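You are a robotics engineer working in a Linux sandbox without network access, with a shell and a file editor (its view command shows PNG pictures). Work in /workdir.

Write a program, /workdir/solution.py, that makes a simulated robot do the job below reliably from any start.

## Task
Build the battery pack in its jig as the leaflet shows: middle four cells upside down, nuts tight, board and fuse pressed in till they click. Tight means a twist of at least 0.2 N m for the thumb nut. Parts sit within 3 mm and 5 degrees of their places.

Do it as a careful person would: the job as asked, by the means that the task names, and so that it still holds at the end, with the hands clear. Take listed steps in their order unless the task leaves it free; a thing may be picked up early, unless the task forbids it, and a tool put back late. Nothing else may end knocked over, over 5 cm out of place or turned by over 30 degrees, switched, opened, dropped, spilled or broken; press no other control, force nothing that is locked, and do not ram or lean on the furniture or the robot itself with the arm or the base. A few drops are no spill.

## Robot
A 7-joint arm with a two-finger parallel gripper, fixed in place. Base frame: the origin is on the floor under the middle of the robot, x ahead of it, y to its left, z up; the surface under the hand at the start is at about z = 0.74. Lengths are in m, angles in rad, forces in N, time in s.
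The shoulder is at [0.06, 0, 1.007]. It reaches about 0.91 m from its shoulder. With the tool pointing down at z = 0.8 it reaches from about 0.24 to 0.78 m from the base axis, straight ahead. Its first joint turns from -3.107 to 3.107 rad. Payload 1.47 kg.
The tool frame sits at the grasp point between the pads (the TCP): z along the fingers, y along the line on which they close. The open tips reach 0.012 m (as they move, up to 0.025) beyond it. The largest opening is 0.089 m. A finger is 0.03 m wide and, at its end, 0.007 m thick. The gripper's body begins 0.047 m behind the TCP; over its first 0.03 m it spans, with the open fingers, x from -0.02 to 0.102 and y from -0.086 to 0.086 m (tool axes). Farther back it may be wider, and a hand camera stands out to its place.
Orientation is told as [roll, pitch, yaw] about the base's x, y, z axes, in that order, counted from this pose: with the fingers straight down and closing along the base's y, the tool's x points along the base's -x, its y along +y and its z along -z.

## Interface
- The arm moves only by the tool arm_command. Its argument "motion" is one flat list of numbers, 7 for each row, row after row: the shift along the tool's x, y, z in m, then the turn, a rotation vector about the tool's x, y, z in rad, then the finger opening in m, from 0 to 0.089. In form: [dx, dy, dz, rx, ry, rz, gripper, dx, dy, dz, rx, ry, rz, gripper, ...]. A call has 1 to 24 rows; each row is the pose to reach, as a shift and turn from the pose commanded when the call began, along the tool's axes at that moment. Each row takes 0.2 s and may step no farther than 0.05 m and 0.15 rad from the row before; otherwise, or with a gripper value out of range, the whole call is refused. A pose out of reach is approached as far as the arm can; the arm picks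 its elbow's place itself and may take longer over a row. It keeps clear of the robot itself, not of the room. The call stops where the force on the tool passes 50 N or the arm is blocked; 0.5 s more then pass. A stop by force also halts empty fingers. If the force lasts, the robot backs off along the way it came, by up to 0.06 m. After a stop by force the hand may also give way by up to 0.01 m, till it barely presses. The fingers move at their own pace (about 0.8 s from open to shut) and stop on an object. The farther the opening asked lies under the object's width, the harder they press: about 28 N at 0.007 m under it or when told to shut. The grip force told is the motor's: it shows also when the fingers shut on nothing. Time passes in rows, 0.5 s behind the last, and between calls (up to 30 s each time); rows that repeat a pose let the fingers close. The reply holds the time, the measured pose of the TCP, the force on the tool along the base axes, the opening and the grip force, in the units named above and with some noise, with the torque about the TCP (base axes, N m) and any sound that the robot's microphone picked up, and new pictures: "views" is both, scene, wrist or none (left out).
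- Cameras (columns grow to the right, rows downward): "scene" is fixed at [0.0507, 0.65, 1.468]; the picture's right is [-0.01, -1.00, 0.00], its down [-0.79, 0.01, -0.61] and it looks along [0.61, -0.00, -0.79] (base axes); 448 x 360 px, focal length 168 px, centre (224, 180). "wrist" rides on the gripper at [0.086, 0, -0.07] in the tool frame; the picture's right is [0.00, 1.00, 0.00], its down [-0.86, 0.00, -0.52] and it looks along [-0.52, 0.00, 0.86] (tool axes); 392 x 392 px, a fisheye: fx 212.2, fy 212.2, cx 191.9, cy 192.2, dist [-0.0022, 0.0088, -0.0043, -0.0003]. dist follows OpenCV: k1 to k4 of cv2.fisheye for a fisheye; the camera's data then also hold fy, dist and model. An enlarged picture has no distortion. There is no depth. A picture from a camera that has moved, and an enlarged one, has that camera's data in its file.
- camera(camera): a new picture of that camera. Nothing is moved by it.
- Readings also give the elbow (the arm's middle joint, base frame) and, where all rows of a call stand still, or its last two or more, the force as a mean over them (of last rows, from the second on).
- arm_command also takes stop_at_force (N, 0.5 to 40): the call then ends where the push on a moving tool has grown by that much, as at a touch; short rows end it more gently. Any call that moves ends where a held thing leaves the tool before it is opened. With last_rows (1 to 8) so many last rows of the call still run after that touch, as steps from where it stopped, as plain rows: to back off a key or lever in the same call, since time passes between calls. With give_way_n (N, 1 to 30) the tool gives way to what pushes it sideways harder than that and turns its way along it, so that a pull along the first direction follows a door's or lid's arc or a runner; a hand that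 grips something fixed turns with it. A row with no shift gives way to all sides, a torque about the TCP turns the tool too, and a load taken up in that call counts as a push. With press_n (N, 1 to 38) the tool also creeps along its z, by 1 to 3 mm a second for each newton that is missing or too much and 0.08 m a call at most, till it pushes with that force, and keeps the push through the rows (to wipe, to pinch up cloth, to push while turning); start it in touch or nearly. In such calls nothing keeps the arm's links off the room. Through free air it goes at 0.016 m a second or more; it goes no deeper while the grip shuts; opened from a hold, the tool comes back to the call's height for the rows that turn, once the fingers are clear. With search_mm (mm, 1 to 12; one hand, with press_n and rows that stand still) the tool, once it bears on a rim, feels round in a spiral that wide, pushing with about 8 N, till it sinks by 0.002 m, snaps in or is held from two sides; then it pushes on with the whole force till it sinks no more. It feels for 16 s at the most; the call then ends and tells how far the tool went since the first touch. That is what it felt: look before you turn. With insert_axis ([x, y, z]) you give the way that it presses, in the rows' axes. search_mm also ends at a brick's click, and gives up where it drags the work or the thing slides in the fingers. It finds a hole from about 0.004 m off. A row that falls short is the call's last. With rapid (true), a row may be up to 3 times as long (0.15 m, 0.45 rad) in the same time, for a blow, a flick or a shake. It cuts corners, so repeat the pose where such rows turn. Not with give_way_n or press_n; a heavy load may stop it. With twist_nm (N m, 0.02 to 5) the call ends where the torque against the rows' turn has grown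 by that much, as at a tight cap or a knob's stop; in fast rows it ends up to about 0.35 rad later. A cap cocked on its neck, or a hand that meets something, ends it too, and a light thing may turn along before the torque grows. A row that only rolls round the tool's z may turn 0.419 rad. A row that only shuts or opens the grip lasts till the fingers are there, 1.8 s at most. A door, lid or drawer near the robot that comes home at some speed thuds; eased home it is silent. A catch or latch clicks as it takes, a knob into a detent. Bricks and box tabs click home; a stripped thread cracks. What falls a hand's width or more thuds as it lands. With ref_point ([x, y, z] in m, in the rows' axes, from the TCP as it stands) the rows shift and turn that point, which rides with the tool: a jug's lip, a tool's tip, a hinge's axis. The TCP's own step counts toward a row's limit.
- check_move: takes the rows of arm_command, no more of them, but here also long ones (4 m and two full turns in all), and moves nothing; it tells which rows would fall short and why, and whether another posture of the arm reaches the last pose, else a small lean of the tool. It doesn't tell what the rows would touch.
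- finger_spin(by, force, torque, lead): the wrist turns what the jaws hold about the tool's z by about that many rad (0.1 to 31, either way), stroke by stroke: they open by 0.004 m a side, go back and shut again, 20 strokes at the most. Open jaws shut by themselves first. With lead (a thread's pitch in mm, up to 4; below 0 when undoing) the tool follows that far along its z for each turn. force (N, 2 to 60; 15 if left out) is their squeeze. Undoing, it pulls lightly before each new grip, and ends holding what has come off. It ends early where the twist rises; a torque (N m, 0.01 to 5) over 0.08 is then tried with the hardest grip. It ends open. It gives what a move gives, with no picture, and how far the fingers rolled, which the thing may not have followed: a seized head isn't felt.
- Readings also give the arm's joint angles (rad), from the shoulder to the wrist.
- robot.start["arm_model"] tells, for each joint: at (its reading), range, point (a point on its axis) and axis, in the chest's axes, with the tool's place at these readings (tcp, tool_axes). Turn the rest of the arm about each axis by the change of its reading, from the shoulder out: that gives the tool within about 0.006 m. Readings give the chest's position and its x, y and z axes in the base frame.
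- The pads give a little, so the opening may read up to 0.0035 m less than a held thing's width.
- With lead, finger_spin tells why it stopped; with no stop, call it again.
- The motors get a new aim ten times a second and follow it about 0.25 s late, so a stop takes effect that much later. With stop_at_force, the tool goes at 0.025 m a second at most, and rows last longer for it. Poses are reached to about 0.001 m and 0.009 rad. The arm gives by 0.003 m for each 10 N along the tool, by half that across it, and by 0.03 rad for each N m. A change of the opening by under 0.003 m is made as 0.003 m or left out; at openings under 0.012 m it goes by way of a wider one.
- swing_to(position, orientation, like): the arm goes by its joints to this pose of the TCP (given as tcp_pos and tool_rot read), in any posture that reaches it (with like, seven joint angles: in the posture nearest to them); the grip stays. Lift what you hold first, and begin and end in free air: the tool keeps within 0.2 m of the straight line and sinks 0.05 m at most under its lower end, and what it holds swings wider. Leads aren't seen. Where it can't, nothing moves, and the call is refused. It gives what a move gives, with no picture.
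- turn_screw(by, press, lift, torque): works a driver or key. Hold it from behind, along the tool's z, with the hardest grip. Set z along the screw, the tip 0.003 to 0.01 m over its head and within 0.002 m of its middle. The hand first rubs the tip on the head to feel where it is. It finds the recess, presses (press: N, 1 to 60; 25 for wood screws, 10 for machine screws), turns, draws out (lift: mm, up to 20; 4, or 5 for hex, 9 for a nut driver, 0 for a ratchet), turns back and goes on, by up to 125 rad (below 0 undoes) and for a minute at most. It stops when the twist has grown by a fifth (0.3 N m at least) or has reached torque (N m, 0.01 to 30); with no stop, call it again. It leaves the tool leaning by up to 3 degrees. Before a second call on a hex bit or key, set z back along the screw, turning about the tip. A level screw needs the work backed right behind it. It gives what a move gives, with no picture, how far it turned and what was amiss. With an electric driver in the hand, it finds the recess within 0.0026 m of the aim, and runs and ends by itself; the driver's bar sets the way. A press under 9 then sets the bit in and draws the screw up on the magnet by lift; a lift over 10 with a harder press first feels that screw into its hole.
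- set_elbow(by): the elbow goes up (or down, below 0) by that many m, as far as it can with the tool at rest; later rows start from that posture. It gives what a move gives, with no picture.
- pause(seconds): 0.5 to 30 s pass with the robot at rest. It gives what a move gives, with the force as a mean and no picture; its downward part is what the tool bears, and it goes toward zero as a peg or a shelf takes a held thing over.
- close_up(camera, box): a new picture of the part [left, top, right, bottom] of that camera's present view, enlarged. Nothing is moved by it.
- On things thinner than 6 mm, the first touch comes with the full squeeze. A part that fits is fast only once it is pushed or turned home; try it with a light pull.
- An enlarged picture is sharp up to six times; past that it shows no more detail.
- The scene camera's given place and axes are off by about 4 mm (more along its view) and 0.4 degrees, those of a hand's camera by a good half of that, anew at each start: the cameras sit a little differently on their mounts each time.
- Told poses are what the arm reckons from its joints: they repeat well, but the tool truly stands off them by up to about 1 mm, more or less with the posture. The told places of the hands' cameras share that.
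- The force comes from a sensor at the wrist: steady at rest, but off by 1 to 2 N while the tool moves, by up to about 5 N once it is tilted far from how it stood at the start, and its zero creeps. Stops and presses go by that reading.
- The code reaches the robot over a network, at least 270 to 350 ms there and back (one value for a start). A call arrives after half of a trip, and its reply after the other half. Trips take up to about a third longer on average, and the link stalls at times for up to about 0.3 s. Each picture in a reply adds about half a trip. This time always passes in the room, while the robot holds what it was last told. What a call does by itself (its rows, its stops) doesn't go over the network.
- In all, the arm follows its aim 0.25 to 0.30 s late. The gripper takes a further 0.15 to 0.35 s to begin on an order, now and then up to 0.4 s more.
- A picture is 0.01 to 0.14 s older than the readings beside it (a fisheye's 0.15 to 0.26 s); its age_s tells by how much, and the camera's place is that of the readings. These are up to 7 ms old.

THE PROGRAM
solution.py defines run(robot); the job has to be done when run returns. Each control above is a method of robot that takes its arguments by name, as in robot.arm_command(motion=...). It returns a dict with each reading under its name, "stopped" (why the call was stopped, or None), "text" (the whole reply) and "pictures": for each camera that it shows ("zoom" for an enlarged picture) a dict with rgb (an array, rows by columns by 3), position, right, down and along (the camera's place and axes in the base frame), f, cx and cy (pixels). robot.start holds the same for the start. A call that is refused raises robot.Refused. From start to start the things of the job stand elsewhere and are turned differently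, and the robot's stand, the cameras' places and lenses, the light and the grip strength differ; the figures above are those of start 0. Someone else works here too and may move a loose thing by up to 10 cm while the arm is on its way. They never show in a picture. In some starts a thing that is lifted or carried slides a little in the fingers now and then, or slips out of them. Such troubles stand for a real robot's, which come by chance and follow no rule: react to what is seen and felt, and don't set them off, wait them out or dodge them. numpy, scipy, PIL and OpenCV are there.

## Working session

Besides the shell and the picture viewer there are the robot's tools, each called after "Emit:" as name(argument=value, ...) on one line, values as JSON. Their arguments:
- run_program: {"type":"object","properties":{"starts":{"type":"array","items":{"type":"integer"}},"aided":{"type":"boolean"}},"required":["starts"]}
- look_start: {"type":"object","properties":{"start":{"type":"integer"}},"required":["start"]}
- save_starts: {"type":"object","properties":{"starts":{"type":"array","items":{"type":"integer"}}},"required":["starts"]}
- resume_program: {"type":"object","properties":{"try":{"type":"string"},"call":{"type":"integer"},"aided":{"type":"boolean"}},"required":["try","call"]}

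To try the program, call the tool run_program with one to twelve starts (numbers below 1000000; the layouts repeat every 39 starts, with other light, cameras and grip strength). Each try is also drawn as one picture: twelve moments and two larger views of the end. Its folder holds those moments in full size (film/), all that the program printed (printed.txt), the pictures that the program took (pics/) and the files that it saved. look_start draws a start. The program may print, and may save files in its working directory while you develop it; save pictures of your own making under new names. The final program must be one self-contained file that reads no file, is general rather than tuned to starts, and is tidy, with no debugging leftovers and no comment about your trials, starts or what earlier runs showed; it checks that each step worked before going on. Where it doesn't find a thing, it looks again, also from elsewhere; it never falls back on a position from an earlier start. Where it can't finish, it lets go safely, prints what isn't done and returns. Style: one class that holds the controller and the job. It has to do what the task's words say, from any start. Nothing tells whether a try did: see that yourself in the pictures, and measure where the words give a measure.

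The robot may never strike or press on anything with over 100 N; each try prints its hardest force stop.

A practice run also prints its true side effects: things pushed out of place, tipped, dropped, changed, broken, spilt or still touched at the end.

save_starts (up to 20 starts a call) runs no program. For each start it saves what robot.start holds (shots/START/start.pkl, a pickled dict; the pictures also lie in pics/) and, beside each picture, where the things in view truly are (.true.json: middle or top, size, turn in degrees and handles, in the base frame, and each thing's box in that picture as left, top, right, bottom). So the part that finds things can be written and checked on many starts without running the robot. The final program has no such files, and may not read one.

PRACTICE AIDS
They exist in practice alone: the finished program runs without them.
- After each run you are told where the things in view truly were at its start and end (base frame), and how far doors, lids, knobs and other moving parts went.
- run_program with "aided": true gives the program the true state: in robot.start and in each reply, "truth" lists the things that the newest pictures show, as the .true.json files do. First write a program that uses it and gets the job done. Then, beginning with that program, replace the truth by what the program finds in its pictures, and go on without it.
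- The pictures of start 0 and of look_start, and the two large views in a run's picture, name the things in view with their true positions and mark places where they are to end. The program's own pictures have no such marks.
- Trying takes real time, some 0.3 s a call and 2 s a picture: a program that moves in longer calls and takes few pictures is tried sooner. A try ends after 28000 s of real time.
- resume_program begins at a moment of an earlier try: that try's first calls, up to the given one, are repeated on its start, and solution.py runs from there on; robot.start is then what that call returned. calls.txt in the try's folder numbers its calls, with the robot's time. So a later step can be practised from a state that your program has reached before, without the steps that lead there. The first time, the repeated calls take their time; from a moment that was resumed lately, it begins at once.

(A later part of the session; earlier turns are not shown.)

```bash
cd /workdir; cat src/6_job.py
```

```text
    # ------------------------------------------------------------ handling

    def find(self, *parts):
        """The loose things of these kinds, the surest first; looks round if none is beyond doubt."""
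        for search in range(3):
            known = [thing for part in parts for thing in sorted(self.loose(part), key=lambda thing: -thing.score)]
            known.sort(key=lambda thing: thing.doubts)
            if known and known[0].doubts <= search + 1:
                return [thing for thing in known if thing.doubts == known[0].doubts]
            if search < 2:
                self.grip(OPEN)
                self.survey(wide=search > 0)
        raise RuntimeError(f"no {parts[0].name} is to be seen")

    def confirm(self, thing):
        """Makes sure from where the hand is that a thing lies where the map has it, and measures it."""
        self.look()
        if not any(other is thing for other in self.things):
            raise RuntimeError(f"the {thing.part.name} isn't where it was")
        if not self.measure(thing):
            thing.doubts += 1
            raise RuntimeError(f"the {thing.part.name} doesn't look like one from near by")

    def inspect(self, thing):
        """Goes to look at a thing from above."""
        self.opening = max(self.opening, 0.05)
        self.travel(self.viewpoints(apply(thing.pose, thing.part.corners.mean(0)), 0.22)[0])
        self.confirm(thing)

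    def take(self, thing, grasps):
        """Picks a thing up. Tells whether there was room for one of these grasps."""
        for looks in range(5):
            way = next(self.ways_to_take(thing, grasps), None)
            if way is None:
                return False
            tool = way[0] @ way[1].tool
            if looks and apart(self.aim, tool) < 0.015 and angle_between(self.aim, tool) < 0.3:
                self.seize(thing, *way)
                self.rise()
                return True
            self.opening = max(self.opening, 0.05)
            self.travel(raised(tool, HOVER))
            self.confirm(thing)
        raise RuntimeError(f"the {thing.part.name} doesn't stay put")

    def seize(self, thing, T, grasp, spare):
        """Comes down on a thing at the pose T from just over it, grips it and lifts it a little."""
        tool, self.opening = T @ grasp.tool, grasp.width + spare
        over = raised(tool, HOVER)
        self.follow(self.line(self.aim, over, 0.03) + self.line(over, raised(tool, 0.03), 0.008))
        if self.feel(tool) > 0.002 and self.feel(tool, 3) > 0.002:
            self.shunned.append(tool)
            self.move(raised(self.aim, HOVER))
            raise RuntimeError(f"the fingers met something on their way down to the {thing.part.name}")
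        self.grip(grasp.width - 0.012)
        if self.is_empty(grasp) or self.gap > grasp.width + 0.003:
            self.grip(grasp.width + spare)
            self.move(raised(self.aim, HOVER))
            raise RuntimeError(f"the fingers didn't close on the {thing.part.name}")
        centred = grasp.tool @ twist(-untwist(inv(self.tool) @ tool) * [1, 0, 1, 0, 1, 0])
        self.held, self.grasp = thing, SimpleNamespace(tool=centred, width=grasp.width)
        thing.in_pack = False
        self.move(raised(self.aim, 0.025), 0.008)

    def retake(self, thing, way):
        """Picks up a thing that has just been measured."""
        self.travel(raised(way[0] @ way[1].tool, HOVER))
        self.seize(thing, *way)
        self.rise()

    def let_go(self, spare=0.01):
        """Opens the fingers a little and draws them up off the thing."""
        thing, self.held = self.held, None
        self.grip(self.grasp.width + spare)
        across = self.aim[:3, 1]
        self.move(pose(*0.02 * ([0, 0, 1] - across * across[2])) @ self.aim, 0.01)
        return thing

    def set_down(self, part, then=()):
        """Sets the held thing on a free spot of the mat as this part, so that a grasp of then fits it."""
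        for _ in range(4):
            T = next(self.places_for(part, then), None)
            if T is None:
                break
            self.travel(raised(T @ self.grasp.tool, HOVER))
            self.look()
            self.check_hold()
            tool = T @ self.grasp.tool
            if self.has_room(raised(tool, 0.002), self.grasp.width, 0.01) and self.has_berth(self.held, T, 0.009):
                self.move(raised(tool, 0.03))
                if self.feel(raised(tool, -0.003), 3, 0.002) < 0.01:
                    thing = self.let_go()
                    thing.part, thing.pose, thing.doubts = part, T, 0
                    return thing
                self.move(raised(tool, HOVER))
            self.avoided.append(T[:2, 3])
        raise RuntimeError(f"there is no free spot for the {part.name}")

    def has_berth(self, thing, T, margin):
        """Whether a thing at this pose on the mat keeps this far from the others."""
        return self.room(apply(raised(T, margin + MM), thing.part.skin), thing) > margin

    def places_for(self, part, then):
        corners = apply(part.rest, part.corners)
        for margin in (0.012, 0.002):
            for spot in self.free_spots(np.abs(corners[:, :2]).max(0).min() + 2 * margin):
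                poses = [pose(*spot, TABLE, yaw) @ part.rest for yaw in turns(12)]
                for T in sorted(poses, key=lambda T: angle_between(T @ self.grasp.tool, self.aim)):
                    tools = [raised(T @ self.grasp.tool, 0.002)] + [T @ grasp.tool for grasp in then[:1]]
                    if self.is_mat(apply(T, part.skin)) and self.has_berth(self.held, T, 0.01 + margin) and all(
                            self.has_room(tool, grasp.width, SPARE + margin) and self.reaches(tool)
                            for tool, grasp in zip(tools, [self.grasp, *then])):
                        yield T

    def is_mat(self, points):
        return self.mat[self.on_map(points[:, :2])].mean() > 0.9

    def ways_to_shove(self, thing):
        """Poses of the fingertips behind a thing, and shifts after which the hand can take it."""
        points = apply(thing.pose, thing.part.skin)
        foot = np.r_[points[:, :2].mean(0), max(points[:, 2].min(), TABLE)]
        out = foot[:2] - self.arm.points[0, :2]
        walls = [wall for wall in self.things
                 if wall is not thing and distance_to(wall.part.solids[0], apply(inv(wall.pose), points)).min() < 0.03]
        headings = [yaw_of(wall.pose) + turn for wall in walls for turn in turns(4)]
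        headings += [np.arctan2(out[1], out[0]) + turn for turn in sorted(wrap(turns(24)), key=abs)]
        for length, heading in product((0.03, 0.07, 0.13, 0.2), headings):
            back, side = pose(yaw=heading)[:3, :2].T
            shifts = [pose(*-back * way) for way in np.linspace(0, length, 7)]
            if not (all(self.has_berth(thing, shift @ thing.pose, 0.0001) for shift in shifts[2:])
                    and self.is_mat(apply(shifts[-1], points))):
                continue
            behind = foot + back * (((points - foot) @ back).max() + 0.005)
            tools = (fingertips_at(behind + side * aside * MM + back * 0.004 * np.tan(np.radians(tilt)), heading, tilt)
                     for aside in (0, 4, -4, 8, -8, 12, -12) for tilt in (10, 30, 45, 55))
            tool = next((tool for tool in tools if all(self.has_room(raised(shift @ tool, 0.002), RAKE, 0, thing)
                                                       for shift in shifts) and self.reaches(tool)), None)
            if tool is not None and any(self.ways_to_take(thing, thing.part.grasps + thing.part.rough, shifts[-1])):
                yield tool, shifts[-1]

    def shove(self, thing):
        """Pushes a thing over the mat with the fingertips, to where the hand can take it."""
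        way = None if thing.part is CELL else next(self.ways_to_shove(thing), None)
        if way is None:
            raise RuntimeError(f"there is no room to take the {thing.part.name}")
        tool, shift = way
        self.grip(RAKE)
        self.travel(raised(tool, 0.025))
        if self.feel(raised(tool, -0.003), 3, 0.002) < 0.005:
            start = raised(self.aim, 0.002)
            self.follow([start, start])
            self.follow(self.line(start, shift @ start, 0.004), stop_at_force=8)
            thing.pose = pose(*(self.tool - start)[:2, 3] * 0.85) @ thing.pose
        else:
            self.shunned.append(tool)
        self.move(self.aim @ pose(z=-0.03), 0.01)
        self.inspect(thing)

    def topple(self, fuse, face):
        """Tips a fuse that stands on the mat over its face. Tells whether the fingertips had room for that."""
        for side, turn in product((1, -1), turns(4)):
            way = side * face[:2] / norm(face[:2])
            tool = fingertips_at(np.r_[fuse.pose[:2, 3], TABLE + 0.009], np.arctan2(way[1], way[0]) + turn)
            start, end, beyond = (pose(*way * length) @ tool for length in (-0.026, 0.002, 0.025))
            if self.reaches(start) and all(self.has_room(raised(T, -0.006), 0, 0) for T in (start, tool, beyond)):
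                self.grip(0)
                self.travel(raised(start, 0.03))
                self.feel(start, 3)
                self.follow(self.line(self.aim, end, 0.004), stop_at_force=4)
                return True
        return False

    def lay_flat(self, fuse):
        """Sees to a fuse that doesn't lie flat on the mat: topples it, or else carries it to a free spot."""
        axes = self.measure_tumbled(fuse)
        if axes is None:
            return
        if not (abs(axes[0, 2]) < 0.2 and fuse.pose[2, 3] < TABLE + 0.012 and self.topple(fuse, axes[0])):
            heights = np.arange(-4, np.abs(axes[:, 2]) @ FUSE_BODY / MM - 1)
            grasps = (grasp for height, aside in product(heights, (0, 0.002, -0.002))
                      for axis, width in zip(axes, (5, 19)) if abs(axis[2]) < 0.65
                      for grasp in top_grasps(width, height, (0, 4, -4), leans=TILTS + FAR[:1], deep=4,
                                              frame=pose(yaw=np.arctan2(-axis[0], axis[1])) @ pose(y=aside)))
            way = next(self.ways_to_take(fuse, grasps), None)
            if way is None:
                raise RuntimeError("there is no room to take the fuse")
            self.retake(fuse, way)
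            self.set_down(TUMBLED)
        self.forget(fuse)
        self.opening = 0.05
        self.move(raised(self.aim, HOVER))
        self.look()

    def put_aside(self, thing, then=()):
        """Moves a thing, with any grasp, to a free spot where a grasp of then fits it."""
        for tries in range(4):
            if self.take(thing, thing.part.rough + thing.part.grasps):
                return self.set_down(thing.part, then)
            (self.shove if tries else self.inspect)(thing)
        raise RuntimeError(f"there is no room to take the {thing.part.name}")

    def rider_on(self, carrier):
        """A loose thing that lies on this one, if there is any."""
        middle, half, _ = carrier.part.solids[0]
        for thing in sorted(self.things, key=lambda thing: thing.doubts):
            aside = np.abs(apply(inv(carrier.pose), thing.pose[:3, 3]) - middle) - half
            if (self.is_loose(thing) and thing.part not in (*FIXED, carrier.part) and thing.doubts < 2
                    and thing.pose[2, 3] > carrier.pose[2, 3] + 0.003 and aside[:2].max() < 0.005):
                return thing
        return None

    def fetch(self, thing, grasps):
        """Takes a thing with one of these grasps; where none fits, it first moves it to a free spot."""
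        for _ in range(5 if thing.part in CARRIERS else 0):
            self.inspect(thing)
            rider = self.rider_on(thing)
            if rider is None:
                break
            (self.lay_flat if rider.part in (FUSE, TUMBLED) else self.put_aside)(rider)
        if not self.take(thing, grasps):
            self.put_aside(thing, grasps)
            if not self.take(thing, grasps):
                raise RuntimeError(f"there is no room to take the {thing.part.name}")

    # ------------------------------------------------------------ putting parts into the pack

    def placed(self, part, near=None):
        """The thing of this kind that is in the pack (near a pose), if there is one."""
        return next((thing for thing in self.things if thing.part is part and thing.in_pack
                     and (near is None or apart(thing.pose, near) < 0.01)), None)

    def seat(self, x, y, z, base=None):
        """A pose over the jig (mm), in line with a part that is in the pack, if one is given."""
        T = self.placed(base).pose if base else self.jig.pose
        return pose(*T[:2, 3], self.jig.pose[2, 3], yaw_of(T)) @ pose(x * MM, y * MM, z * MM)

    def way_in(self, target):
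        """The pose of the held part in the pack, and how far over it the fingers have to let go."""
        ways = []
        for T in self.equals(self.held.part, target):
            tool = T @ self.grasp.tool
            if self.reaches(tool):
                drop = next((drop for drop in np.arange(0, 0.02, MM)
                             if self.has_room(raised(tool, drop), self.grasp.width, 0.006)), None)
                if drop is not None:
                    ways.append((drop + 0.001 * abs(posture(self.arm, tool)[6]), len(ways), T, drop))
        if not ways:
            raise RuntimeError(f"there is no way to put the {self.held.part.name} in")
        return min(ways)[2:]

    def bears(self, way, force):
        """Presses with this force at most, and takes the load off. Tells whether the tool sank by less than way."""
        level = self.tool[2, 3] - way
        self.push(force, way + MM)
        borne = self.tool[2, 3] > level
        self.push(0)
        return borne

    def hold_over(self, target, height):
        """Brings the held part to this height over a pose, as it is seen to sit in the fingers."""
        for looks in range(3):
            hover = raised(target @ self.grasp.tool, height)
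            if looks and norm(hover[:3, 3] - self.aim[:3, 3]) < 0.003 and angle_between(hover, self.aim) < 0.03:
                break
            self.travel(hover)
            if not self.check_hold():
                raise RuntimeError(f"the {self.held.part.name} doesn't sit in the fingers as it should")

    def insert(self, target, depth, within=0.00035):
        """Lowers the held part to a pose, where it could be stopped at depth over it by a rim.

        Where it is stopped, it is tried a little to each side. Gives the pose that the part is to have.
        """
        name, (target, drop) = self.held.part.name, self.way_in(target)
        self.hold_over(target, depth + 0.008)
        goal, slack = raised(target @ self.grasp.tool, drop), min(0.003, max(depth / 2, 0.002))
        self.settle(raised(goal, depth + 0.006 - drop), within)
        goal = raised(self.aim, goal[2, 3] - self.aim[2, 3])
        for x, y in PROBES:
            tried = pose(*self.jig.pose[:3, :3] @ [x * MM, y * MM, 0]) @ goal
            if x or y:
                over = raised(tried, self.tool[2, 3] - goal[2, 3] + 0.005)
                self.follow([raised(self.aim, 0.005), over])
            short = self.feel(tried, 5, 0.003 if depth > 0.01 else 0.0015)
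            print('   insert', name, 'drop', drop, 'probe', x, y, 'short', round(short, 4))  #DBG
            if short < slack or not self.bears(short - slack, 8):
                return target
        self.move(raised(goal, depth + 0.01), 0.008)
        raise RuntimeError(f"the {name} doesn't go in")

    def plug(self, seat):
        """Pushes the held fuse into its socket, lined up with it by sight. Gives its pose there.

        As the small grip may slip before the fuse clicks, it is pushed only till the springs hold it.
        """
        seat = self.way_in(seat)[0]
        self.hold_over(seat, 0.0145)
        for aside in (0, 0.8, -0.8):
            seen = self.find_socket(seat) @ pose(aside * MM)
            goal = seen @ self.grasp.tool
            self.settle(raised(goal, 0.0095), 0.0003)
            print('   plug', aside, 'settled', (apply(inv(seen), self.held.pose[:3, 3]) / MM).round(2))  #DBG
            height = 0.003 + self.feel(raised(self.aim, -0.0065), 3, 0.0015)
            for force in range(12, 31, 3):
                self.push(force, height - 0.002, goal)
                height = self.tool[2, 3] - goal[2, 3]
                print('   plug', force, (apply(inv(seen), self.held.pose[:3, 3]) / MM).round(2), ((self.force - self.idle) @ seen[:3, :3]).round(1), self.clicked)  #DBG
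                if self.clicked or not 0.002 < height < 0.006:
                    break
            self.push(6)
            print('   plug eased', (apply(inv(seen), self.held.pose[:3, 3]) / MM).round(2), ((self.force - self.idle) @ seen[:3, :3]).round(1), self.clicked)  #DBG
            if height < 0.006:
                return seat if self.clicked else raised(seat, 0.003)
            self.follow([raised(self.aim, 0.005)])
            self.move(raised(goal, 0.0145))
        raise RuntimeError("the fuse doesn't go in")

    def leave(self, target):
        """Lets go of a part in the pack. Tells whether it then sits at its place."""
        thing = self.let_go(0.006)
        thing.pose, thing.in_pack, self.opening = target, True, max(self.opening, 0.05)
        self.move(raised(self.aim, 0.04))
        return self.sits(thing, target)

    def put_in(self, target, depth, within=0.00035):
        """Puts the held part at its place; where it comes to lie askew, it takes it and tries again."""
        thing = self.held
        for _ in range(3):
            seat = self.insert(target, depth, within)
            if self.leave(seat) or self.sits_as_seen_from_above(thing, seat):
                return
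            if thing.score < SEEN:
                self.forget(thing)
                break
            way = next(self.ways_to_take(thing, [self.grasp] + thing.part.grasps), None)
            if way is None:
                break
            self.retake(thing, way)
        raise RuntimeError(f"the {thing.part.name} doesn't sit at its place")

    def press_home(self):
        """Pushes harder and harder till a click is heard; then takes the load off."""
        start = self.tool
        for force in (12, 23, 34, 45):
            self.push(force, over=start)
            print('   push', force, self.tool[:3, 3], self.force, self.clicked)  #DBG
            if self.clicked:
                break
        self.push(0)

    def press_on(self, part, seat):
        """Presses a part home with the fingertips. Tells whether they met it where it should be."""
        top = max((middle + [0, 0, half[2]] for middle, half, _ in part.solids), key=lambda point: point[2])
        tools = [fingertips_at(apply(seat, top), yaw_of(seat) + turn) for turn in turns(4)]
        tool = next((tool for tool in tools if self.reaches(tool)), tools[0])
        self.grip(0)
        self.travel(raised(tool, 0.02))
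        met = 0.002 < self.feel(raised(tool, -0.004), 3, 0.002) < 0.012
        print('   fingertips', round((self.tool - tool)[2, 3], 4))  #DBG
        if met:
            self.press_home()
        self.move(raised(self.aim, 0.03))
        self.grip(0.05)
        self.move(raised(self.aim, 0.03))
        return met

    def click_home(self, thing, seat):
        """Makes sure that a part in the pack has clicked and sits; if not, it is pressed home."""
        seat = min(self.equals(thing.part, seat), key=lambda T: angle_between(T, thing.pose))
        left = thing.pose
        if self.clicked and self.is_seated(thing, seat):
            return
        if thing.score < SEEN:
            self.sits_as_seen_from_above(thing, left)
        if thing.score < SEEN or not self.press_on(thing.part, seat):
            self.forget(thing)
            raise RuntimeError(f"the {thing.part.name} hasn't stayed in its place")
        if not (self.clicked and self.is_seated(thing, seat)):
            raise RuntimeError(f"the {thing.part.name} hasn't clicked home")

    # ------------------------------------------------------------ the steps

    def get_ready(self):
        self.find_jig()
        self.calibrate()
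        self.survey()
        self.build([("making room", self.clear_round_jig)])

    def clear_round_jig(self):
        """Moves a strip away from the jig where the pack, once it has grown, would be in the hand's way."""
        for thing in self.loose(LONG_STRIP) + self.loose(SHORT_STRIP):
            with self.pack_foreseen():
                cramped = not any(self.ways_to_take(thing, thing.part.grasps))
            if cramped and not thing.doubts and self.take(thing, thing.part.grasps + thing.part.rough):
                with self.pack_foreseen():
                    self.set_down(thing.part, thing.part.grasps)

    @contextmanager
    def pack_foreseen(self):
        pack = self.add(PACK, self.jig.pose)
        try:
            yield
        finally:
            self.forget(pack)

    def next_cell(self, grasps):
        """A cell to go on with: one that lies, else one that stands outside the tray, else any."""
        cells = sorted(self.find(CELL, LYING_CELL), key=lambda cell: (
            cell.part is CELL, cell.pose[2, 3] > TABLE + 0.002, apart(cell.pose, self.jig.pose)))
        handy = (cell for cell in cells if cell.part is LYING_CELL or any(self.ways_to_take(cell, grasps)))
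        return next(handy, cells[0])

    def set_cell(self, x, y):
        """Sets a cell in. One that goes upside down is first laid down and then taken by its other end."""
        turned = abs(x) < 25
        cell = self.next_cell(PLUS_END if turned else CELL.grasps)
        if cell.part is CELL and turned:
            self.fetch(cell, PLUS_END)
            self.set_down(LYING_CELL, MINUS_END)
        if cell.part is LYING_CELL:
            self.fetch(cell, MINUS_END if turned else PLUS_END)
        else:
            self.fetch(cell, CELL.grasps)
        self.put_in(self.seat(x, y, 6) @ (UPSIDE_DOWN if turned else np.eye(4)), 0.07, 0.001)

    def set_part(self, part, x, z, depth, base=None):
        self.fetch(self.find(part)[0], part.grasps)
        self.put_in(self.seat(x, 0, z, base), depth)

    def upright_nut(self):
        """A nut that stands on its hub; one that doesn't is turned over, by a quarter at a time."""
        nut = self.find(NUT)[0]
        for _ in range(5):
            self.inspect(nut)
            if nut.part is NUT:
                return nut
            turned = NUT if nut.part is NUT_ON_EDGE else NUT_ON_EDGE
            self.fetch(nut, nut.part.grasps)
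            self.set_down(turned, turned.grasps)
        raise RuntimeError("a nut doesn't come to stand on its hub")

    def set_nut(self, x):
        """Starts a nut on its stud, if there is none yet, and runs it down till it is tight."""
        seat = self.seat(x, 0, 83)
        nut = self.placed(NUT, seat)
        if nut:
            way = next(self.ways_to_take(nut, NUT.grasps), None)
            if way is None:
                raise RuntimeError("there is no room for the fingers round a nut")
            self.opening = way[1].width + way[2]
            self.travel(raised(way[0] @ way[1].tool, 0.02))
            self.feel(way[0] @ way[1].tool)
        else:
            self.fetch(self.upright_nut(), NUT.grasps)
            self.insert(raised(seat, 0.0065), 0.0035)
            if self.tool[2, 2] > -np.cos(0.04):
                raise RuntimeError("the nut has tilted in the fingers")
            self.follow([self.aim @ pose(yaw=0.3 * k) for k in range(1, 8)], press_n=5, twist_nm=0.15)
            nut, self.held = self.held, None
            nut.in_pack = True
        tight = self.tighten(nut, seat)
        self.opening = 0.05
        self.move(raised(self.aim, HOVER), 0.015)
        if not (tight and self.sits(nut, seat)):
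            raise RuntimeError("a nut isn't tight on the lid")

    def tighten(self, nut, seat):
        """Turns the nut between the fingers till it is tight. Tells whether it came tight."""
        axis, home = self.tool[:2, 3], (seat @ NUT.grasps[0].tool)[2, 3]
        for _ in range(6):
            reply = self.call("finger_spin", by=31, lead=1.0, torque=TIGHT)
            self.aim, self.opening = self.tool, self.gap
            nut.pose = raised(seat, max(0, self.tool[2, 3] - home))
            if self.gap < 0.028:
                self.forget(nut)
                break
            slipped_at = re.search(r"about ([\d.]+) N m", reply["stopped"] or "")
            if "rose to the torque" in (reply["stopped"] or "") or (slipped_at and float(slipped_at[1]) > 0.75 * TIGHT):
                return True
            if self.tool[2, 3] < home - 0.002:
                break
            self.settle(tool_pose(*axis, self.tool[2, 3], heading_of(self.tool)), 0.0006)
        return False

    def set_board(self):
        seat = self.seat(12.5, 0, 83.3)
        seat[:2, 3] = (self.placed(LONG_STRIP).pose[:2, 3] + self.placed(SHORT_STRIP).pose[:2, 3]) / 2
        if not self.placed(BOARD):
            self.fetch(self.find(BOARD)[0], BOARD.grasps)
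            self.clicked = False
            seat = raised(self.insert(raised(seat, 0.004), 0.009), -0.004)
            self.press_home()
            self.leave(seat)
        self.click_home(self.placed(BOARD), seat)

    def flat_fuse(self):
        """The fuse, once it lies flat on the mat."""
        for _ in range(6):
            fuse = self.find(FUSE, TUMBLED)[0]
            if fuse.part is FUSE and not fuse.doubts and fuse.pose[2, 3] < TABLE + 0.006:
                return fuse
            self.lay_flat(fuse)
        raise RuntimeError("the fuse doesn't come to lie flat")

    def set_fuse(self):
        seat = self.seat(16, 0, 91.6, BOARD)
        if not self.placed(FUSE):
            self.fetch(self.flat_fuse(), FUSE.grasps)
            self.clicked = False
            self.leave(self.plug(seat))
        self.click_home(self.placed(FUSE), seat)

    def steps(self):
        return [("finding the jig and the parts", self.get_ready),
                *[(f"cell {k + 1}", self.set_cell, x, y) for k, (x, y) in enumerate(POCKETS)],
                ("upper cell holder", self.set_part, UPPER, 0, 64, 0.030),
                ("long strip", self.set_part, LONG_STRIP, -25.4, 76, 0.003, UPPER),
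                ("short strip", self.set_part, SHORT_STRIP, 50.4, 76, 0.003, UPPER),
                ("lid", self.set_part, LID, 0, 78, 0.019),
                ("first nut", self.set_nut, STUDS[0]),
                ("second nut", self.set_nut, STUDS[1]),
                ("tightening the first nut again", self.set_nut, STUDS[0]),
                ("circuit board", self.set_board),
                ("fuse", self.set_fuse)]

    def recover(self):
        """Frees the hand after a step went wrong, and looks at what is there."""
        if not self.held and self.opening < self.gap - 0.002:
            self.grip(self.gap + 0.008)
        self.rise()
        if self.held:
            self.check_hold()
            self.set_down(self.held.part)
            self.rise()
        self.grip(OPEN)
        self.look()

    def give_up(self):
        """Lets go safely: on a free spot, or else on whatever lies below."""
        with suppress(RuntimeError):
            self.recover()
        with suppress(RuntimeError):
            if self.held:
                self.feel(raised(self.aim, TABLE - self.body(self.aim)[:, 2].min()), 3)
                self.let_go()

    def build(self, steps):
        """Does the steps in their order. Gives the names of those that aren't done."""
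        for done, (name, step, *arguments) in enumerate(steps):
            for attempt in range(ATTEMPTS):
                if attempt % 4 == 0:
                    self.shunned.clear()
                try:
                    if attempt:
                        self.recover()
                    step(*arguments)
                    break
                except RuntimeError as trouble:
                    print(f"{name}: {trouble}")
            else:
                self.give_up()
                return [name for name, *_ in steps[done:]]
        return []

    def work(self):
        undone = self.build(self.steps())
        with suppress(RuntimeError):
            self.rise()
            self.move(raised(self.aim, HOVER))
        print("Not done: " + ", ".join(undone) if undone else "The pack is built.")


def run(robot):
    PackBuilder(robot).work()
```

```bash
cd /workdir; cat src/4_arm.py
```

```text
# ---------------------------------------------------------------- the job

CRUISE = TABLE + 0.135
HOVER = 0.06
ATTEMPTS = 7
SPARE = 0.013
RAKE = 0.012
MAP_STEP, MAP_REACH = 0.004, 1.1
FIXED = (LEAFLET, JIG, TRAY, REST)
CARRIERS = (LID, UPPER, BOARD)
ON_SURFACE = [0.01, 0.01, 0.0002, 0.002, 0.002, 0.2]
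ANYHOW = [0.005, 0.005, 0.005, 0.1, 0.1, 0.2]
LEANING = [0.003, 0.003, 0.0004, 0.04, 0.04, 0.01]
IN_PLACE = [0.001, 0.001, 0.0004, 0.005, 0.005, 0.01]
GIVE = np.array([0.00015, 0.00015, 0.0003])
PROBES = [(0, 0), (1.4, 0), (-1.4, 0), (0, 1.4), (0, -1.4), (2.8, 0), (-2.8, 0), (2, 2), (-2, -2), (2, -2), (-2, 2)]
TIGHT = 0.35
SEEN = 0.25


class PackBuilder:
    """Drives the arm, keeps a map of the things on the table and builds the pack.

    A step that doesn't work out raises RuntimeError and is then tried again.
    """

    def __init__(self, robot):
        self.robot, self.arm = robot, arm_of(robot.start)
        self.things, self.shunned, self.avoided = [], [], []
        self.jig = self.held = self.grasp = None
        self.clicked, self.idle = False, np.zeros(3)
        self.mat = np.zeros((round(2 * MAP_REACH / MAP_STEP),) * 2, bool)
        self.note(robot.start)
        self.aim, self.opening = self.tool, OPEN
        self.lens = robot.start["pictures"]["wrist"]
        self.mount, self.mount_error = inv(self.tool) @ camera_pose(self.lens), np.eye(4)

    # ------------------------------------------------------------ moving

    def note(self, reply):
        self.tool = pose(*reply["tcp_pos"])
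        self.tool[:3, :3] = Rotation.from_euler("xyz", reply["tool_rot"]).as_matrix() @ FINGERS_DOWN
        self.joints, self.gap = np.array(reply["joint angles"]), reply["finger_gap"]
        self.force = np.array(reply["contact_force"])
        self.clicked |= any(sound in str(reply.get("heard")) for sound in ("snap", "click"))
        if self.held:
            self.held.pose = self.tool @ inv(self.grasp.tool)
        return reply

    def call(self, control, **arguments):
        """Runs one of the robot's controls that move, and notes its readings."""
        try:
            return self.note(getattr(self.robot, control)(**arguments))
        except self.robot.Refused as refusal:
            raise RuntimeError(f"{control} was refused: {refusal}") from None

    def follow(self, way, **options):
        """Goes through these poses, a row for each. Gives the reply; "stopped" tells of a stop."""
        for first in range(0, len(way), 24):
            rows = [[*untwist(inv(self.aim) @ T), self.opening] for T in way[first:first + 24]]
            reply = self.call("arm_command", motion=np.ravel(rows).tolist(), **options)
            self.aim = way[first + len(rows) - 1]
            if reply["stopped"] or norm(self.aim[:3, 3] - self.tool[:3, 3]) > 0.002:
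                self.aim = self.tool
            if reply["stopped"]:
                break
        if self.held and (self.is_empty(self.grasp) or "left the tool" in (reply["stopped"] or "")):
            self.forget(self.held)
            name, self.held = self.held.part.name, None
            raise RuntimeError(f"the {name} slipped out of the fingers")
        return reply

    def is_empty(self, grasp):
        """Whether the fingers have closed farther than they can with this grasp."""
        return self.gap < max(grasp.width - 0.0045, grasp.width / 4)

    def line(self, start, goal, pace):
        step = untwist(inv(start) @ goal)
        count = int(np.ceil(max(norm(step[:3]) / pace, norm(step[3:]) / 0.12, 0.5)))
        return [start @ twist(step * k / count) for k in range(1, count + 1)]

    def move(self, goal, pace=0.03):
        """Goes straight to a pose through free air."""
        for _ in range(2):
            stopped = self.follow(self.line(self.aim, goal, pace))["stopped"]
            if stopped or norm(goal[:3, 3] - self.tool[:3, 3]) < 0.002:
                break
        if stopped or norm(goal[:3, 3] - self.tool[:3, 3]) > 0.005:
            self.shunned.append(goal)
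            raise RuntimeError(f"the arm didn't get where it should: {stopped}")

    def feel(self, goal, force=6, pace=0.003):
        """Goes straight down to a pose, or till it touches something. Gives how far it stayed short."""
        self.idle = self.force
        self.follow(self.line(self.aim, goal, pace), stop_at_force=force)
        return self.tool[2, 3] - goal[2, 3]

    def push(self, force, way=0.01, over=None):
        """Presses down with this force, or till the tool has sunk by way.

        The tool gives way to the sides; only a little, if it is to stay over a pose.
        """
        floor = self.tool[2, 3] - way
        for _ in range(16):
            excess = self.force - self.idle - [0, 0, force]
            if (abs(excess[2]) < 2.5 and (over is not None or norm(excess[:2]) < 4.5)) or self.tool[2, 3] < floor:
                break
            step = self.tool[:3, :3] @ (GIVE * (excess @ self.tool[:3, :3]))
            if over is not None:
                step[:2] = 0.4 * step[:2] + 0.7 * (over - self.tool)[:2, 3]
            self.follow([pose(*step[:2], np.clip(step[2], -0.003, 0.008)) @ self.aim])
        self.aim = self.tool

    def settle(self, goal, within=0.00035):
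        """Comes down to a pose anew till it is met closely, as the arm leaves out very small steps.

        With a load, it is the load's origin that has to meet its place.
        """
        aim, spot = goal, inv(self.grasp.tool)[:3, 3] if self.held else np.zeros(3)
        for attempt in range(8):
            error = apply(goal - self.tool, spot)[:2]
            there = abs(goal[2, 3] - self.tool[2, 3]) < MM and angle_between(goal, self.tool) < 0.007
            if there and norm(error) < within * (1 + attempt / 8):
                return
            aim = pose(*error * (0, 0.8, 0.4)[min(attempt, 2)]) @ aim
            aside = pose(0.002, -0.002, 0.006) @ aim @ pose(yaw=0.02 * (-1) ** attempt)
            self.follow([aside, aside, raised(aim, 0.005), raised(aim, 0.003), raised(aim, 0.0015), aim])

    def grip(self, opening):
        self.opening = float(np.clip(opening, 0, OPEN))
        self.follow([self.aim])

    def aloft(self, tool):
        """A pose over this one at which the hand and its load clear all but the leaflet, as far as it is in reach."""
        lift = max(0.0, CRUISE - self.body(tool)[:, 2].min())
        inward = self.arm.points[0, :2] - tool[:2, 3]
        for share, way in product((1, 0.6, 0.3), (0, 0.01, -0.01, 0.02, -0.02, 0.04, -0.04, 0.07, -0.07)):
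            over = pose(*inward / norm(inward) * way * share, lift * share) @ tool
            if posture(self.arm, over) is not None:
                return over
        return tool

    def swing(self, goal, splits=3):
        """Goes to a pose by the joints, by way of further poses if need be. Tells whether it found a way."""
        joints = posture(self.arm, goal)
        if joints is None:
            return False
        way = [forward(self.arm, angles)[0] for angles in np.linspace(self.joints, joints, 17)]
        if self.is_clear(way[1:-1], 0.015):
            angles = Rotation.from_matrix(goal[:3, :3] @ FINGERS_DOWN).as_euler("xyz")
            try:
                reply = self.call("swing_to", position=goal[:3, 3].tolist(), orientation=angles.tolist(),
                                  like=joints.tolist())
            except RuntimeError:
                pass
            else:
                self.aim = self.tool if reply["stopped"] else goal
                if reply["stopped"]:
                    self.follow([self.aim])
                    raise RuntimeError(f"a swing was stopped: {reply['stopped']}")
                return True
        middle, shoulder = way[8].copy(), self.arm.points[0, :2]
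        out = (way[0][:2, 3] + goal[:2, 3]) / 2 - shoulder
        middle[:2, 3] = shoulder + out * np.clip(norm(out), 0.42, 0.52) / norm(out)
        middle[2, 3] = max(way[0][2, 3], goal[2, 3]) + 0.02
        return splits > 0 and self.swing(self.aloft(middle), splits - 1) and self.swing(goal, splits - 1)

    def travel(self, goal):
        """Goes to a pose: straight where it is near and the way is clear, else up, across and down."""
        near = apart(self.aim, goal) < 0.12 and angle_between(self.aim, goal) < 0.3
        if not (near and self.is_clear(self.line(self.aim, goal, 0.01), 0.006)):
            self.rise()
            if not self.swing(self.aloft(goal)):
                self.shunned.append(goal)
                raise RuntimeError("there is no clear way to a pose")
        if norm(untwist(inv(self.aim) @ goal)) > 1e-4:
            self.move(goal)

    def rise(self):
        over = self.aloft(self.aim)
        if over[2, 3] > self.aim[2, 3] + 0.005:
            self.move(over)

    # ------------------------------------------------------------ room for the hand

    def body(self, tool):
        """Points on the hand and on what it holds, with the tool at this pose."""
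        points = list(hand_skin(round(self.gap, 3)))
        if self.held:
            points.append(apply(inv(self.grasp.tool), self.held.part.skin))
        return apply(tool, np.vstack(points))

    def room(self, points, own=None):
        """The least distance, up to 3 cm, of these points from the table and the things on the map."""
        least = min(0.03, points[:, 2].min() - TABLE)
        for thing in self.things:
            if thing is not own and thing is not self.held and thing.part is not TUMBLED:
                ends = apply(thing.pose, thing.part.corners)
                near = points[((points > ends.min(0) - least) & (points < ends.max(0) + least)).all(1)]
                if len(near):
                    near = apply(inv(thing.pose), near)
                    least = min(least, *[distance_to(solid, near).min() for solid in thing.part.solids])
        return least

    def is_clear(self, way, margin):
        return all(self.room(self.body(tool)) > margin for tool in way)

    def has_room(self, tool, width, spare, own=None):
        """Whether the hand, gripping this width and opened by spare, keeps clear of everything."""
        for gap in (width + spare, width):
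            fingers, rest = (apply(tool, points) for points in hand_skin(round(gap, 3)))
            if self.room(fingers + [0, 0, 0.0015], own) < 0.002 or self.room(rest, own) < 0.007:
                return False
        return True

    def reaches(self, tool):
        """Whether the arm gets to this pose and to the one from which it comes down to it."""
        if any(apart(tool, bad) < 0.02 and angle_between(tool, bad) < 0.1 for bad in self.shunned):
            return False
        low = posture(self.arm, tool)
        high = None if low is None else posture(self.arm, raised(tool, HOVER))
        return high is not None and np.abs(high - low).max() < 0.8

    def equals(self, part, T):
        """The poses that a part's symmetry makes the same as T."""
        return [T @ pose(yaw=yaw) for yaw in turns((part.symmetry or 24) if upright(T) else 1)]

    def ways_to_take(self, thing, grasps, shift=np.eye(4)):
        """The poses of a (shifted) thing, grasps and openings with which the hand can take it, best first."""
        for grasp in grasps:
            poses = [T for T in self.equals(thing.part, shift @ thing.pose) if self.reaches(T @ grasp.tool)]
            poses.sort(key=lambda T: angle_between(T @ grasp.tool, self.aim))
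            for spare, T in product((SPARE + 0.005, SPARE, SPARE - 0.006), poses):
                if self.has_room(T @ grasp.tool, grasp.width, spare, thing):
                    yield T, grasp, min(spare, SPARE)

    def free_spots(self, size):
        """Places on the mat, in easy reach, with this much room around them; the roomiest first."""
        free = self.mat.astype(np.uint8)
        for thing in self.things:
            if thing is not self.held:
                corners = (apply(thing.pose, thing.part.corners)[:, 1::-1] + MAP_REACH) / MAP_STEP
                cv2.fillConvexPoly(free, cv2.convexHull(corners.astype(np.int32)), 0)
        for spot in self.avoided:
            cv2.circle(free, [int(v) for v in (spot[::-1] + MAP_REACH) / MAP_STEP], 3, 0, -1)
        room = cv2.distanceTransform(free, cv2.DIST_L2, 5)[::5, ::5] * MAP_STEP
        spots, room = np.argwhere(room > size) * 5 * MAP_STEP - MAP_REACH, room[room > size]
        radius = norm(spots - self.arm.points[0, :2], axis=1)
        cost = 0.05 * norm(spots - self.jig.pose[:2, 3], axis=1) - np.minimum(room, 0.08)
        easy = (radius > 0.33) & (radius < 0.62)
        return spots[easy][cost[easy].argsort()][:60]
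```

```bash
cd /workdir; cat src/5_see.py
```

```text
    # ------------------------------------------------------------ looking

    def view_of(self, picture):
        self.tool = camera_pose(picture) @ inv(self.mount)
        if self.held:
            self.held.pose = self.tool @ inv(self.grasp.tool)
        view = make_view(picture, camera_pose(picture) @ self.mount_error)
        view.blockers = [(None, self.tool, hand_solids(self.gap))]
        view.blockers += [(thing, thing.pose, thing.part.solids) for thing in self.things]
        return view

    def close_up(self, points):
        """An enlarged view of the place of these points."""
        pixels = project(make_view(self.lens, self.tool @ self.mount @ self.mount_error), points)
        size = len(self.lens["rgb"])
        half = np.clip(np.ptp(pixels, axis=0).max() / 2 + 10, size / 12, size / 2 - 30)
        middle = np.clip((pixels.min(0) + pixels.max(0)) / 2, half, size - half)
        reply = self.robot.close_up(camera="wrist", box=[int(v) for v in (*middle - half, *middle + half)])
        return self.view_of(reply["pictures"]["zoom"])

    def viewpoint(self, target, heading, tilt, distance):
        """The tool's pose at which the camera looks at a point from this far."""
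        tool = tool_pose(0, 0, 0, heading, tilt)
        return pose(*(target - apply(tool @ self.mount, [0, 0, distance]))) @ tool

    def viewpoints(self, target, distance):
        """The free poses from which the camera looks down at a point, the handiest first."""
        tools = [self.viewpoint(target, heading_of(self.aim) + turn, tilt, distance)
                 for tilt in (15, 0, 30, 45, 60) for turn in sorted(wrap(turns(12)), key=abs)]
        tools = [tool for tool in tools if self.reaches(tool) and self.is_clear([tool], 0.015)]
        if not tools:
            raise RuntimeError("a thing lies where it can't be looked at")
        return tools

    def covered(self, view):
        """The pixels that show the hand, its load or the fisheye's rim."""
        size = len(view.image)
        steps = np.arange(1.5, size, 4)
        pixels, eye = np.stack(np.meshgrid(steps, steps), -1), view.camera[:3, 3]
        far = apply(view.camera, 0.5 * rays(view, pixels))
        mask = norm(pixels - view.centre, axis=-1) > view.f[0]
        for thing, T, solids in view.blockers:
            if thing is None or thing is self.held:
                for solid in solids:
                    mask |= hides(solid, apply(inv(T), eye), apply(inv(T), far))
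        mask = cv2.resize(mask.astype(np.uint8), (size, size), interpolation=cv2.INTER_NEAREST)
        return cv2.dilate(mask, np.ones((7, 7), np.uint8)) > 0

    def look(self, picture=None):
        """Takes a picture and brings the map up to date with it."""
        view = self.view_of(picture or self.robot.camera(camera="wrist")["pictures"]["wrist"])
        view.plan = plan_of(view, self.covered(view))
        seen = np.argwhere(view.plan[::2, ::2] == MAT) * 2 * MM - PLAN_REACH + view.camera[:2, 3]
        self.mat[self.on_map(seen)] = True
        view.blockers = [entry for entry in view.blockers if not entry[0] or not self.is_loose(entry[0])]
        for part in SOUGHT:
            if part is not JIG or not self.jig:
                self.update(view, part)
                view.blockers += [(thing, thing.pose, part.solids) for thing in self.loose(part)]
        return view

    def on_map(self, places):
        return tuple(np.clip((places + MAP_REACH) / MAP_STEP, 0, len(self.mat) - 1).astype(int).T)

    def is_loose(self, thing):
        return not thing.in_pack and thing is not self.held

    def loose(self, part):
        return [thing for thing in self.things if thing.part.name == part.name and self.is_loose(thing)]

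    def add(self, part, T, score=1.0):
        self.things.append(SimpleNamespace(part=part, pose=T, score=score, doubts=0, in_pack=False))
        return self.things[-1]

    def forget(self, thing):
        self.things = [other for other in self.things if other is not thing]

    def update(self, view, part):
        """Moves, adds and drops the map's things of one kind by what a view shows."""
        found = []
        for score, T in candidates(view, part, TABLE + 0.018 * (part is LID), 0.45):
            T = self.grounded(view, part, T)
            anchors = apply(T, part.marks[0][0]) + [0, 0, 0.002]
            if (in_sight(view, anchors) & steep(view, anchors, 1.4)).mean() > 0.6 and not self.clashes(part, T):
                found.append((score, T))
        middle, size = part.corners.mean(0), np.ptp(part.corners, axis=0)[:2].max()
        for thing in self.loose(part):
            away = [norm(apply(T, middle) - apply(thing.pose, middle)) for _, T in found]
            if away and min(away) < max(0.012, 0.15 * size):
                score, T = found.pop(int(np.argmin(away)))
                if score > part.sure and (score > thing.score or min(away) > 0.0035):
                    thing.part, thing.score = part, score
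                    thing.pose = self.refined(view, thing, T)
            elif part not in FIXED and (self.in_plain_sight(view, thing) or self.clashes(part, thing.pose)):
                self.forget(thing)
                self.trace_('gone', thing)  #DBG
        for score, T in found:
            if score > part.sure:
                thing = self.add(part, T, score)
                thing.pose = self.refined(view, thing, T)
                self.trace_('new', thing)  #DBG
        for thing in sorted(self.loose(part), key=lambda thing: -thing.score)[1:] if part in FIXED else ():
            self.forget(thing)
        for lid in self.loose(LID) if part is LID else ():
            rest = (self.loose(REST) or [self.add(REST, lid.pose)])[0]
            rest.pose = lid.pose if apart(rest.pose, lid.pose) < 0.015 else rest.pose

    def clashes(self, part, T):
        """Whether a part at this pose would stand inside a big thing that stays put, or is a piece of another.

        A leaflet that turns its back on the robot is the table's edge.
        """
        if part is LEAFLET:
            return apply(inv(T), self.arm.points[0])[1] > 0
        if part in FIXED or part is LID:
            return False
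        if part is TUMBLED and any(norm(apply(thing.pose, points)[:, :2] - T[:2, 3], axis=1).min() < 0.023
                                   for thing in self.things for points, colours in thing.part.marks[:1]
                                   if colours & (RED | ORANGE) and thing.part is not TUMBLED):
            return True
        points = apply(T, part.skin)
        inside = [distance_to(solid, apply(inv(thing.pose), points)) < 0 for thing in self.things
                  if thing.part in FIXED and (thing.part, part) != (TRAY, CELL) for solid in thing.part.solids]
        return np.any(inside, 0).mean() > 0.15

    def refined(self, view, thing, T):
        return fit([view], thing, T, ON_SURFACE, 0.005)[0] if len(thing.part.skin) > 100 else T

    def in_plain_sight(self, view, thing):
        points = apply(thing.pose, np.vstack([points for points, _ in thing.part.marks]))
        shown = on_plan(view, points[:, 0] + 1j * points[:, 1], points[:, 2]) > 0
        return (in_sight(view, points + [0, 0, 0.002], thing) & steep(view, points, 1.0) & shown).mean() > 0.95

    def grounded(self, view, part, T):
        """A pose on the table, moved along the line of sight onto what the thing lies on."""
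        if part in FIXED or part is LID:
            return T
        eye, seen = view.camera[:3, 3], apply(T, part.marks[0][0]).mean(0)
        for carrier in [thing for kind in CARRIERS + (TRAY, REST) if kind is not part for thing in self.loose(kind)]:
            middle, half, _ = carrier.part.solids[0]
            height = carrier.pose[2, 3] + middle[2] + half[2] - TABLE
            shift = (eye - seen) / (eye - seen)[2] * (0.004 if carrier.part is TRAY and part is CELL else height)
            if (np.abs(apply(inv(carrier.pose), seen + shift) - middle)[:2] < half[:2]).all():
                return pose(*shift) @ T
        return T

    def measure(self, thing):
        """Measures a loose thing in a close-up. Tells whether it is what the map takes it for."""
        part, T = thing.part, thing.pose
        view, guesses = self.close_up(apply(T, part.corners)), [T]
        if part is SHORT_STRIP:
            guesses.append(T @ CROSSWISE)
        if part is LYING_CELL:
            guesses = [max((T, T @ UPSIDE_DOWN), key=lambda T: shows(view, apply(T, BAND), DARK))]
        if part is LID:
            way = view.camera[:3, 3] - T[:3, 3]
            guesses = [pose(*way / way[2] * (TABLE + height - T[2, 3])) @ T for height in (0.018, 0)]
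        if part.name == NUT.name:
            guesses = nut_guesses(view, T)
        T, share = max((best_fit(view, thing, guesses, ON_SURFACE, reach) for reach in (0.003, 0.007)),
                       key=lambda result: result[1])
        if share < 0.7:
            tilted, more = fit([view], thing, T, ANYHOW)
            T, share = (tilted, more) if more > share + 0.15 else (T, share)
        self.debug('measure', view, thing, T, share)  #DBG
        if share > 0.5:
            thing.pose, thing.score = T, 2.0
            if part.name == NUT.name:
                thing.part = min((NUT, NUT_ON_EDGE, NUT_ON_HEAD), key=lambda way: abs(way.rest[2, 2] - T[2, 2]))
        return share > 0.5

    def measure_tumbled(self, fuse):
        """Looks at a fuse from three sides and notes it as tumbled. Gives its body's axes; None if it is none."""
        middle = apply(fuse.pose, fuse.part.corners.mean(0))
        tools, views = self.viewpoints(middle, 0.19), []
        self.opening = OPEN
        for _ in range(3):
            away = [min((apart(tool @ self.mount, view.camera) for view in views), default=0) for tool in tools]
            self.travel(tools[np.argmax(away)])
            views.append(self.close_up(middle + grid((-25, 25), (-25, 25), [0])))
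        T, miss = min((fit_block(views, FUSE_BODY, colours, middle) for colours in (ORANGE, ORANGE | YELLOW)),
                      key=lambda result: result[1])
        print('   tumbled', self.robot.n, T[:3].round(3).tolist(), miss)  #DBG
        if miss > MM:
            fuse.doubts += 1
            return None
        self.things = [thing for thing in self.things if thing.part not in (FUSE, TUMBLED)] + [fuse]
        fuse.part, fuse.pose = TUMBLED, pose(*T[:3, 3])
        return T[:3, :3].T

    def check_hold(self, view=None):
        """Looks at the held thing and corrects where it is taken to sit in the fingers."""
        view = view or self.close_up(apply(self.held.pose, self.held.part.corners))
        pinch = self.tool @ pose(z=tip_of(self.gap) - 0.006)
        slacks = ([0.0005, 0.0003, 0.0005, 0.003, 0.006, 0.004], [0.003, 0.0005, 0.004, 0.03, 0.1, 0.01])
        T, share = fit([view], self.held, self.held.pose, slacks[0], 0.002, pinch)
        best = share + 0.15
        for slide, turn in product((0, 0.005), (0, 8, -8)) if share < 0.65 else ():
            guess = raised(pinch @ pitch(turn) @ inv(pinch) @ self.held.pose, -slide)
            slipped, more = fit([view], self.held, guess, slacks[1], 0.004, pinch)
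            if more > best:
                T, share, best = slipped, more, more
        self.debug('hold', view, self.held, T, share, pinch)  #DBG
        self.held.pose, self.grasp = T, SimpleNamespace(tool=inv(T) @ self.tool, width=self.grasp.width)
        return share > 0.35

    def find_socket(self, seat):
        """Measures the held fuse and its socket in one close-up. Gives the fuse's seat as it shows there."""
        view = self.close_up(np.vstack([apply(self.held.pose, FUSE.corners), apply(seat, SOCKET.corners)]))
        if not self.check_hold(view):
            raise RuntimeError("the fuse doesn't sit in the fingers as it should")
        view.blockers = [entry for entry in view.blockers if not entry[0] or entry[0] is self.held]
        socket, guesses = SimpleNamespace(part=SOCKET, pose=seat), [raised(seat, way * MM) for way in (0, 0.8, -0.8)]
        T, share = best_fit(view, socket, guesses, [0.0008] * 3 + [0.001, 0.001, 0.003], 0.0012)
        self.debug('socket', view, socket, T, share, seat)  #DBG
        return T if share > 0.6 else seat

    def sits(self, thing, target):
        """Measures a thing in the pack in a close-up. Tells whether it is at its place."""
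        view = self.close_up(apply(target, thing.part.corners))
        T, share = fit([view], thing, target, IN_PLACE, 0.002)
        best = max(share + 0.2, 0.6)
        for slack, reach in ((LEANING, 0.004), (ANYHOW, 0.006)):
            if share < 0.55:
                askew, more = fit([view], thing, target, slack, reach)
                T, share = (askew, more) if more > best else (T, share)
        T = T if share >= 0.55 else target
        self.debug('sits', view, thing, T, share)  #DBG
        thing.pose, thing.score, way, turn = T, share, 0.0027, 4.5
        if thing.part in (CELL, LYING_CELL):
            top, way, turn = T if T[2, 2] > 0 else T @ UPSIDE_DOWN, 0.004, 6
            if (shows(view, apply(top, circle(6.8, 70, 16)), RED) > 0.25) != (T[2, 2] > 0):
                return False
        return (share > SEEN and norm(apply(T - target, thing.part.corners.mean(0))) < way
                and angle_between(T, target) < np.radians(turn))

    def sits_as_seen_from_above(self, thing, target):
        self.travel(self.viewpoints(apply(target, thing.part.corners.mean(0)), 0.22)[0])
        return self.sits(thing, target)

    def is_seated(self, thing, target):
        return self.sits(thing, target) or self.sits_as_seen_from_above(thing, target)

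    def survey(self, wide=False):
        """Looks over the table from a fan of places; wide, also from others, near and far."""
        out = self.jig.pose[:2, 3] - self.arm.points[0, :2]
        fan = [(turn, 0.52, 1.02, 20) for turn in (40, 20, 0, -20, -40)]
        if wide:
            fan = [(turn, radius, 0.98, tilt) for radius, tilt, turns_ in (
                (0.56, 20, range(-60, 61, 20)), (0.34, 0, range(70, -71, -28))) for turn in turns_]
        if wrap(self.joints[0] - np.arctan2(out[1], out[0])) < 0:
            fan.reverse()
        for turn, radius, height, tilt in fan:
            self.look_from(np.arctan2(out[1], out[0]) + np.radians(turn), radius, height, tilt)

    def look_from(self, azimuth, radius, height, tilt):
        """Looks outwards and down from a place that is told from the shoulder, if the hand gets there."""
        place = self.arm.points[0, :2] + radius * np.array([np.cos(azimuth), np.sin(azimuth)])
        tool = tool_pose(*place, height, azimuth, tilt)
        if self.reaches(tool) and self.is_clear([tool], 0.025):
            with suppress(RuntimeError):
                self.travel(tool)
            self.look()

    def find_jig(self):
        """Looks for the jig, first where the mat shows, then farther and farther round."""
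        self.look(self.lens)
        shoulder, searched = self.arm.points[0, :2], False
        for turn, radius in zip((0, -20, 20, 0, -15, 15, -45, 45, -80, 80), [0.44] * 3 + [0.55] * 3 + [0.44] * 4):
            known = [thing.pose[:2, 3] for thing in self.loose(JIG)] or np.argwhere(self.mat) * MAP_STEP - MAP_REACH
            out = (np.mean(known, 0) if len(known) else self.tool[:2, 3]) - shoulder
            azimuth = np.arctan2(out[1], out[0]) + np.radians(turn if searched or not self.loose(JIG) else 0)
            searched = bool(self.loose(JIG))
            self.look_from(azimuth, radius, 1.05, 26)
            if self.loose(JIG) and self.loose(LEAFLET):
                return
        if not self.loose(JIG):
            raise RuntimeError("the jig isn't to be seen")

    def calibrate(self):
        """Measures the jig from several sides, and with it how the camera sits on its mount."""
        jig = self.loose(JIG)[0]
        middle, views = apply(jig.pose, [0, 0, 0.03]), []
        out = middle[:2] - self.arm.points[0, :2]
        self.mount_error = np.eye(4)
        for turn, tilt in ((-2.7, 0), (-1.6, 0), (0, 30), (0, -12), (1.6, 0), (2.7, 0)):
            tool = self.viewpoint(middle, np.arctan2(out[1], out[0]) + turn, tilt, 0.25)
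            if self.reaches(tool) and self.is_clear([tool], 0.02):
                self.travel(tool)
                views.append(self.close_up(apply(jig.pose, grid((-112, 112), (-28, 28), [26]))))
        T, error, share = fit_mount(views, jig)
        for view in views[2:3]: self.debug('jig', view, jig, T, share)  #DBG
        if len(views) < 3 or share < 0.6:
            raise RuntimeError("the jig couldn't be measured")
        self.things = [thing for thing in self.things if thing.part in FIXED and thing.part is not REST]
        self.jig, self.mount_error, jig.pose, jig.in_pack = jig, error, T, True
```

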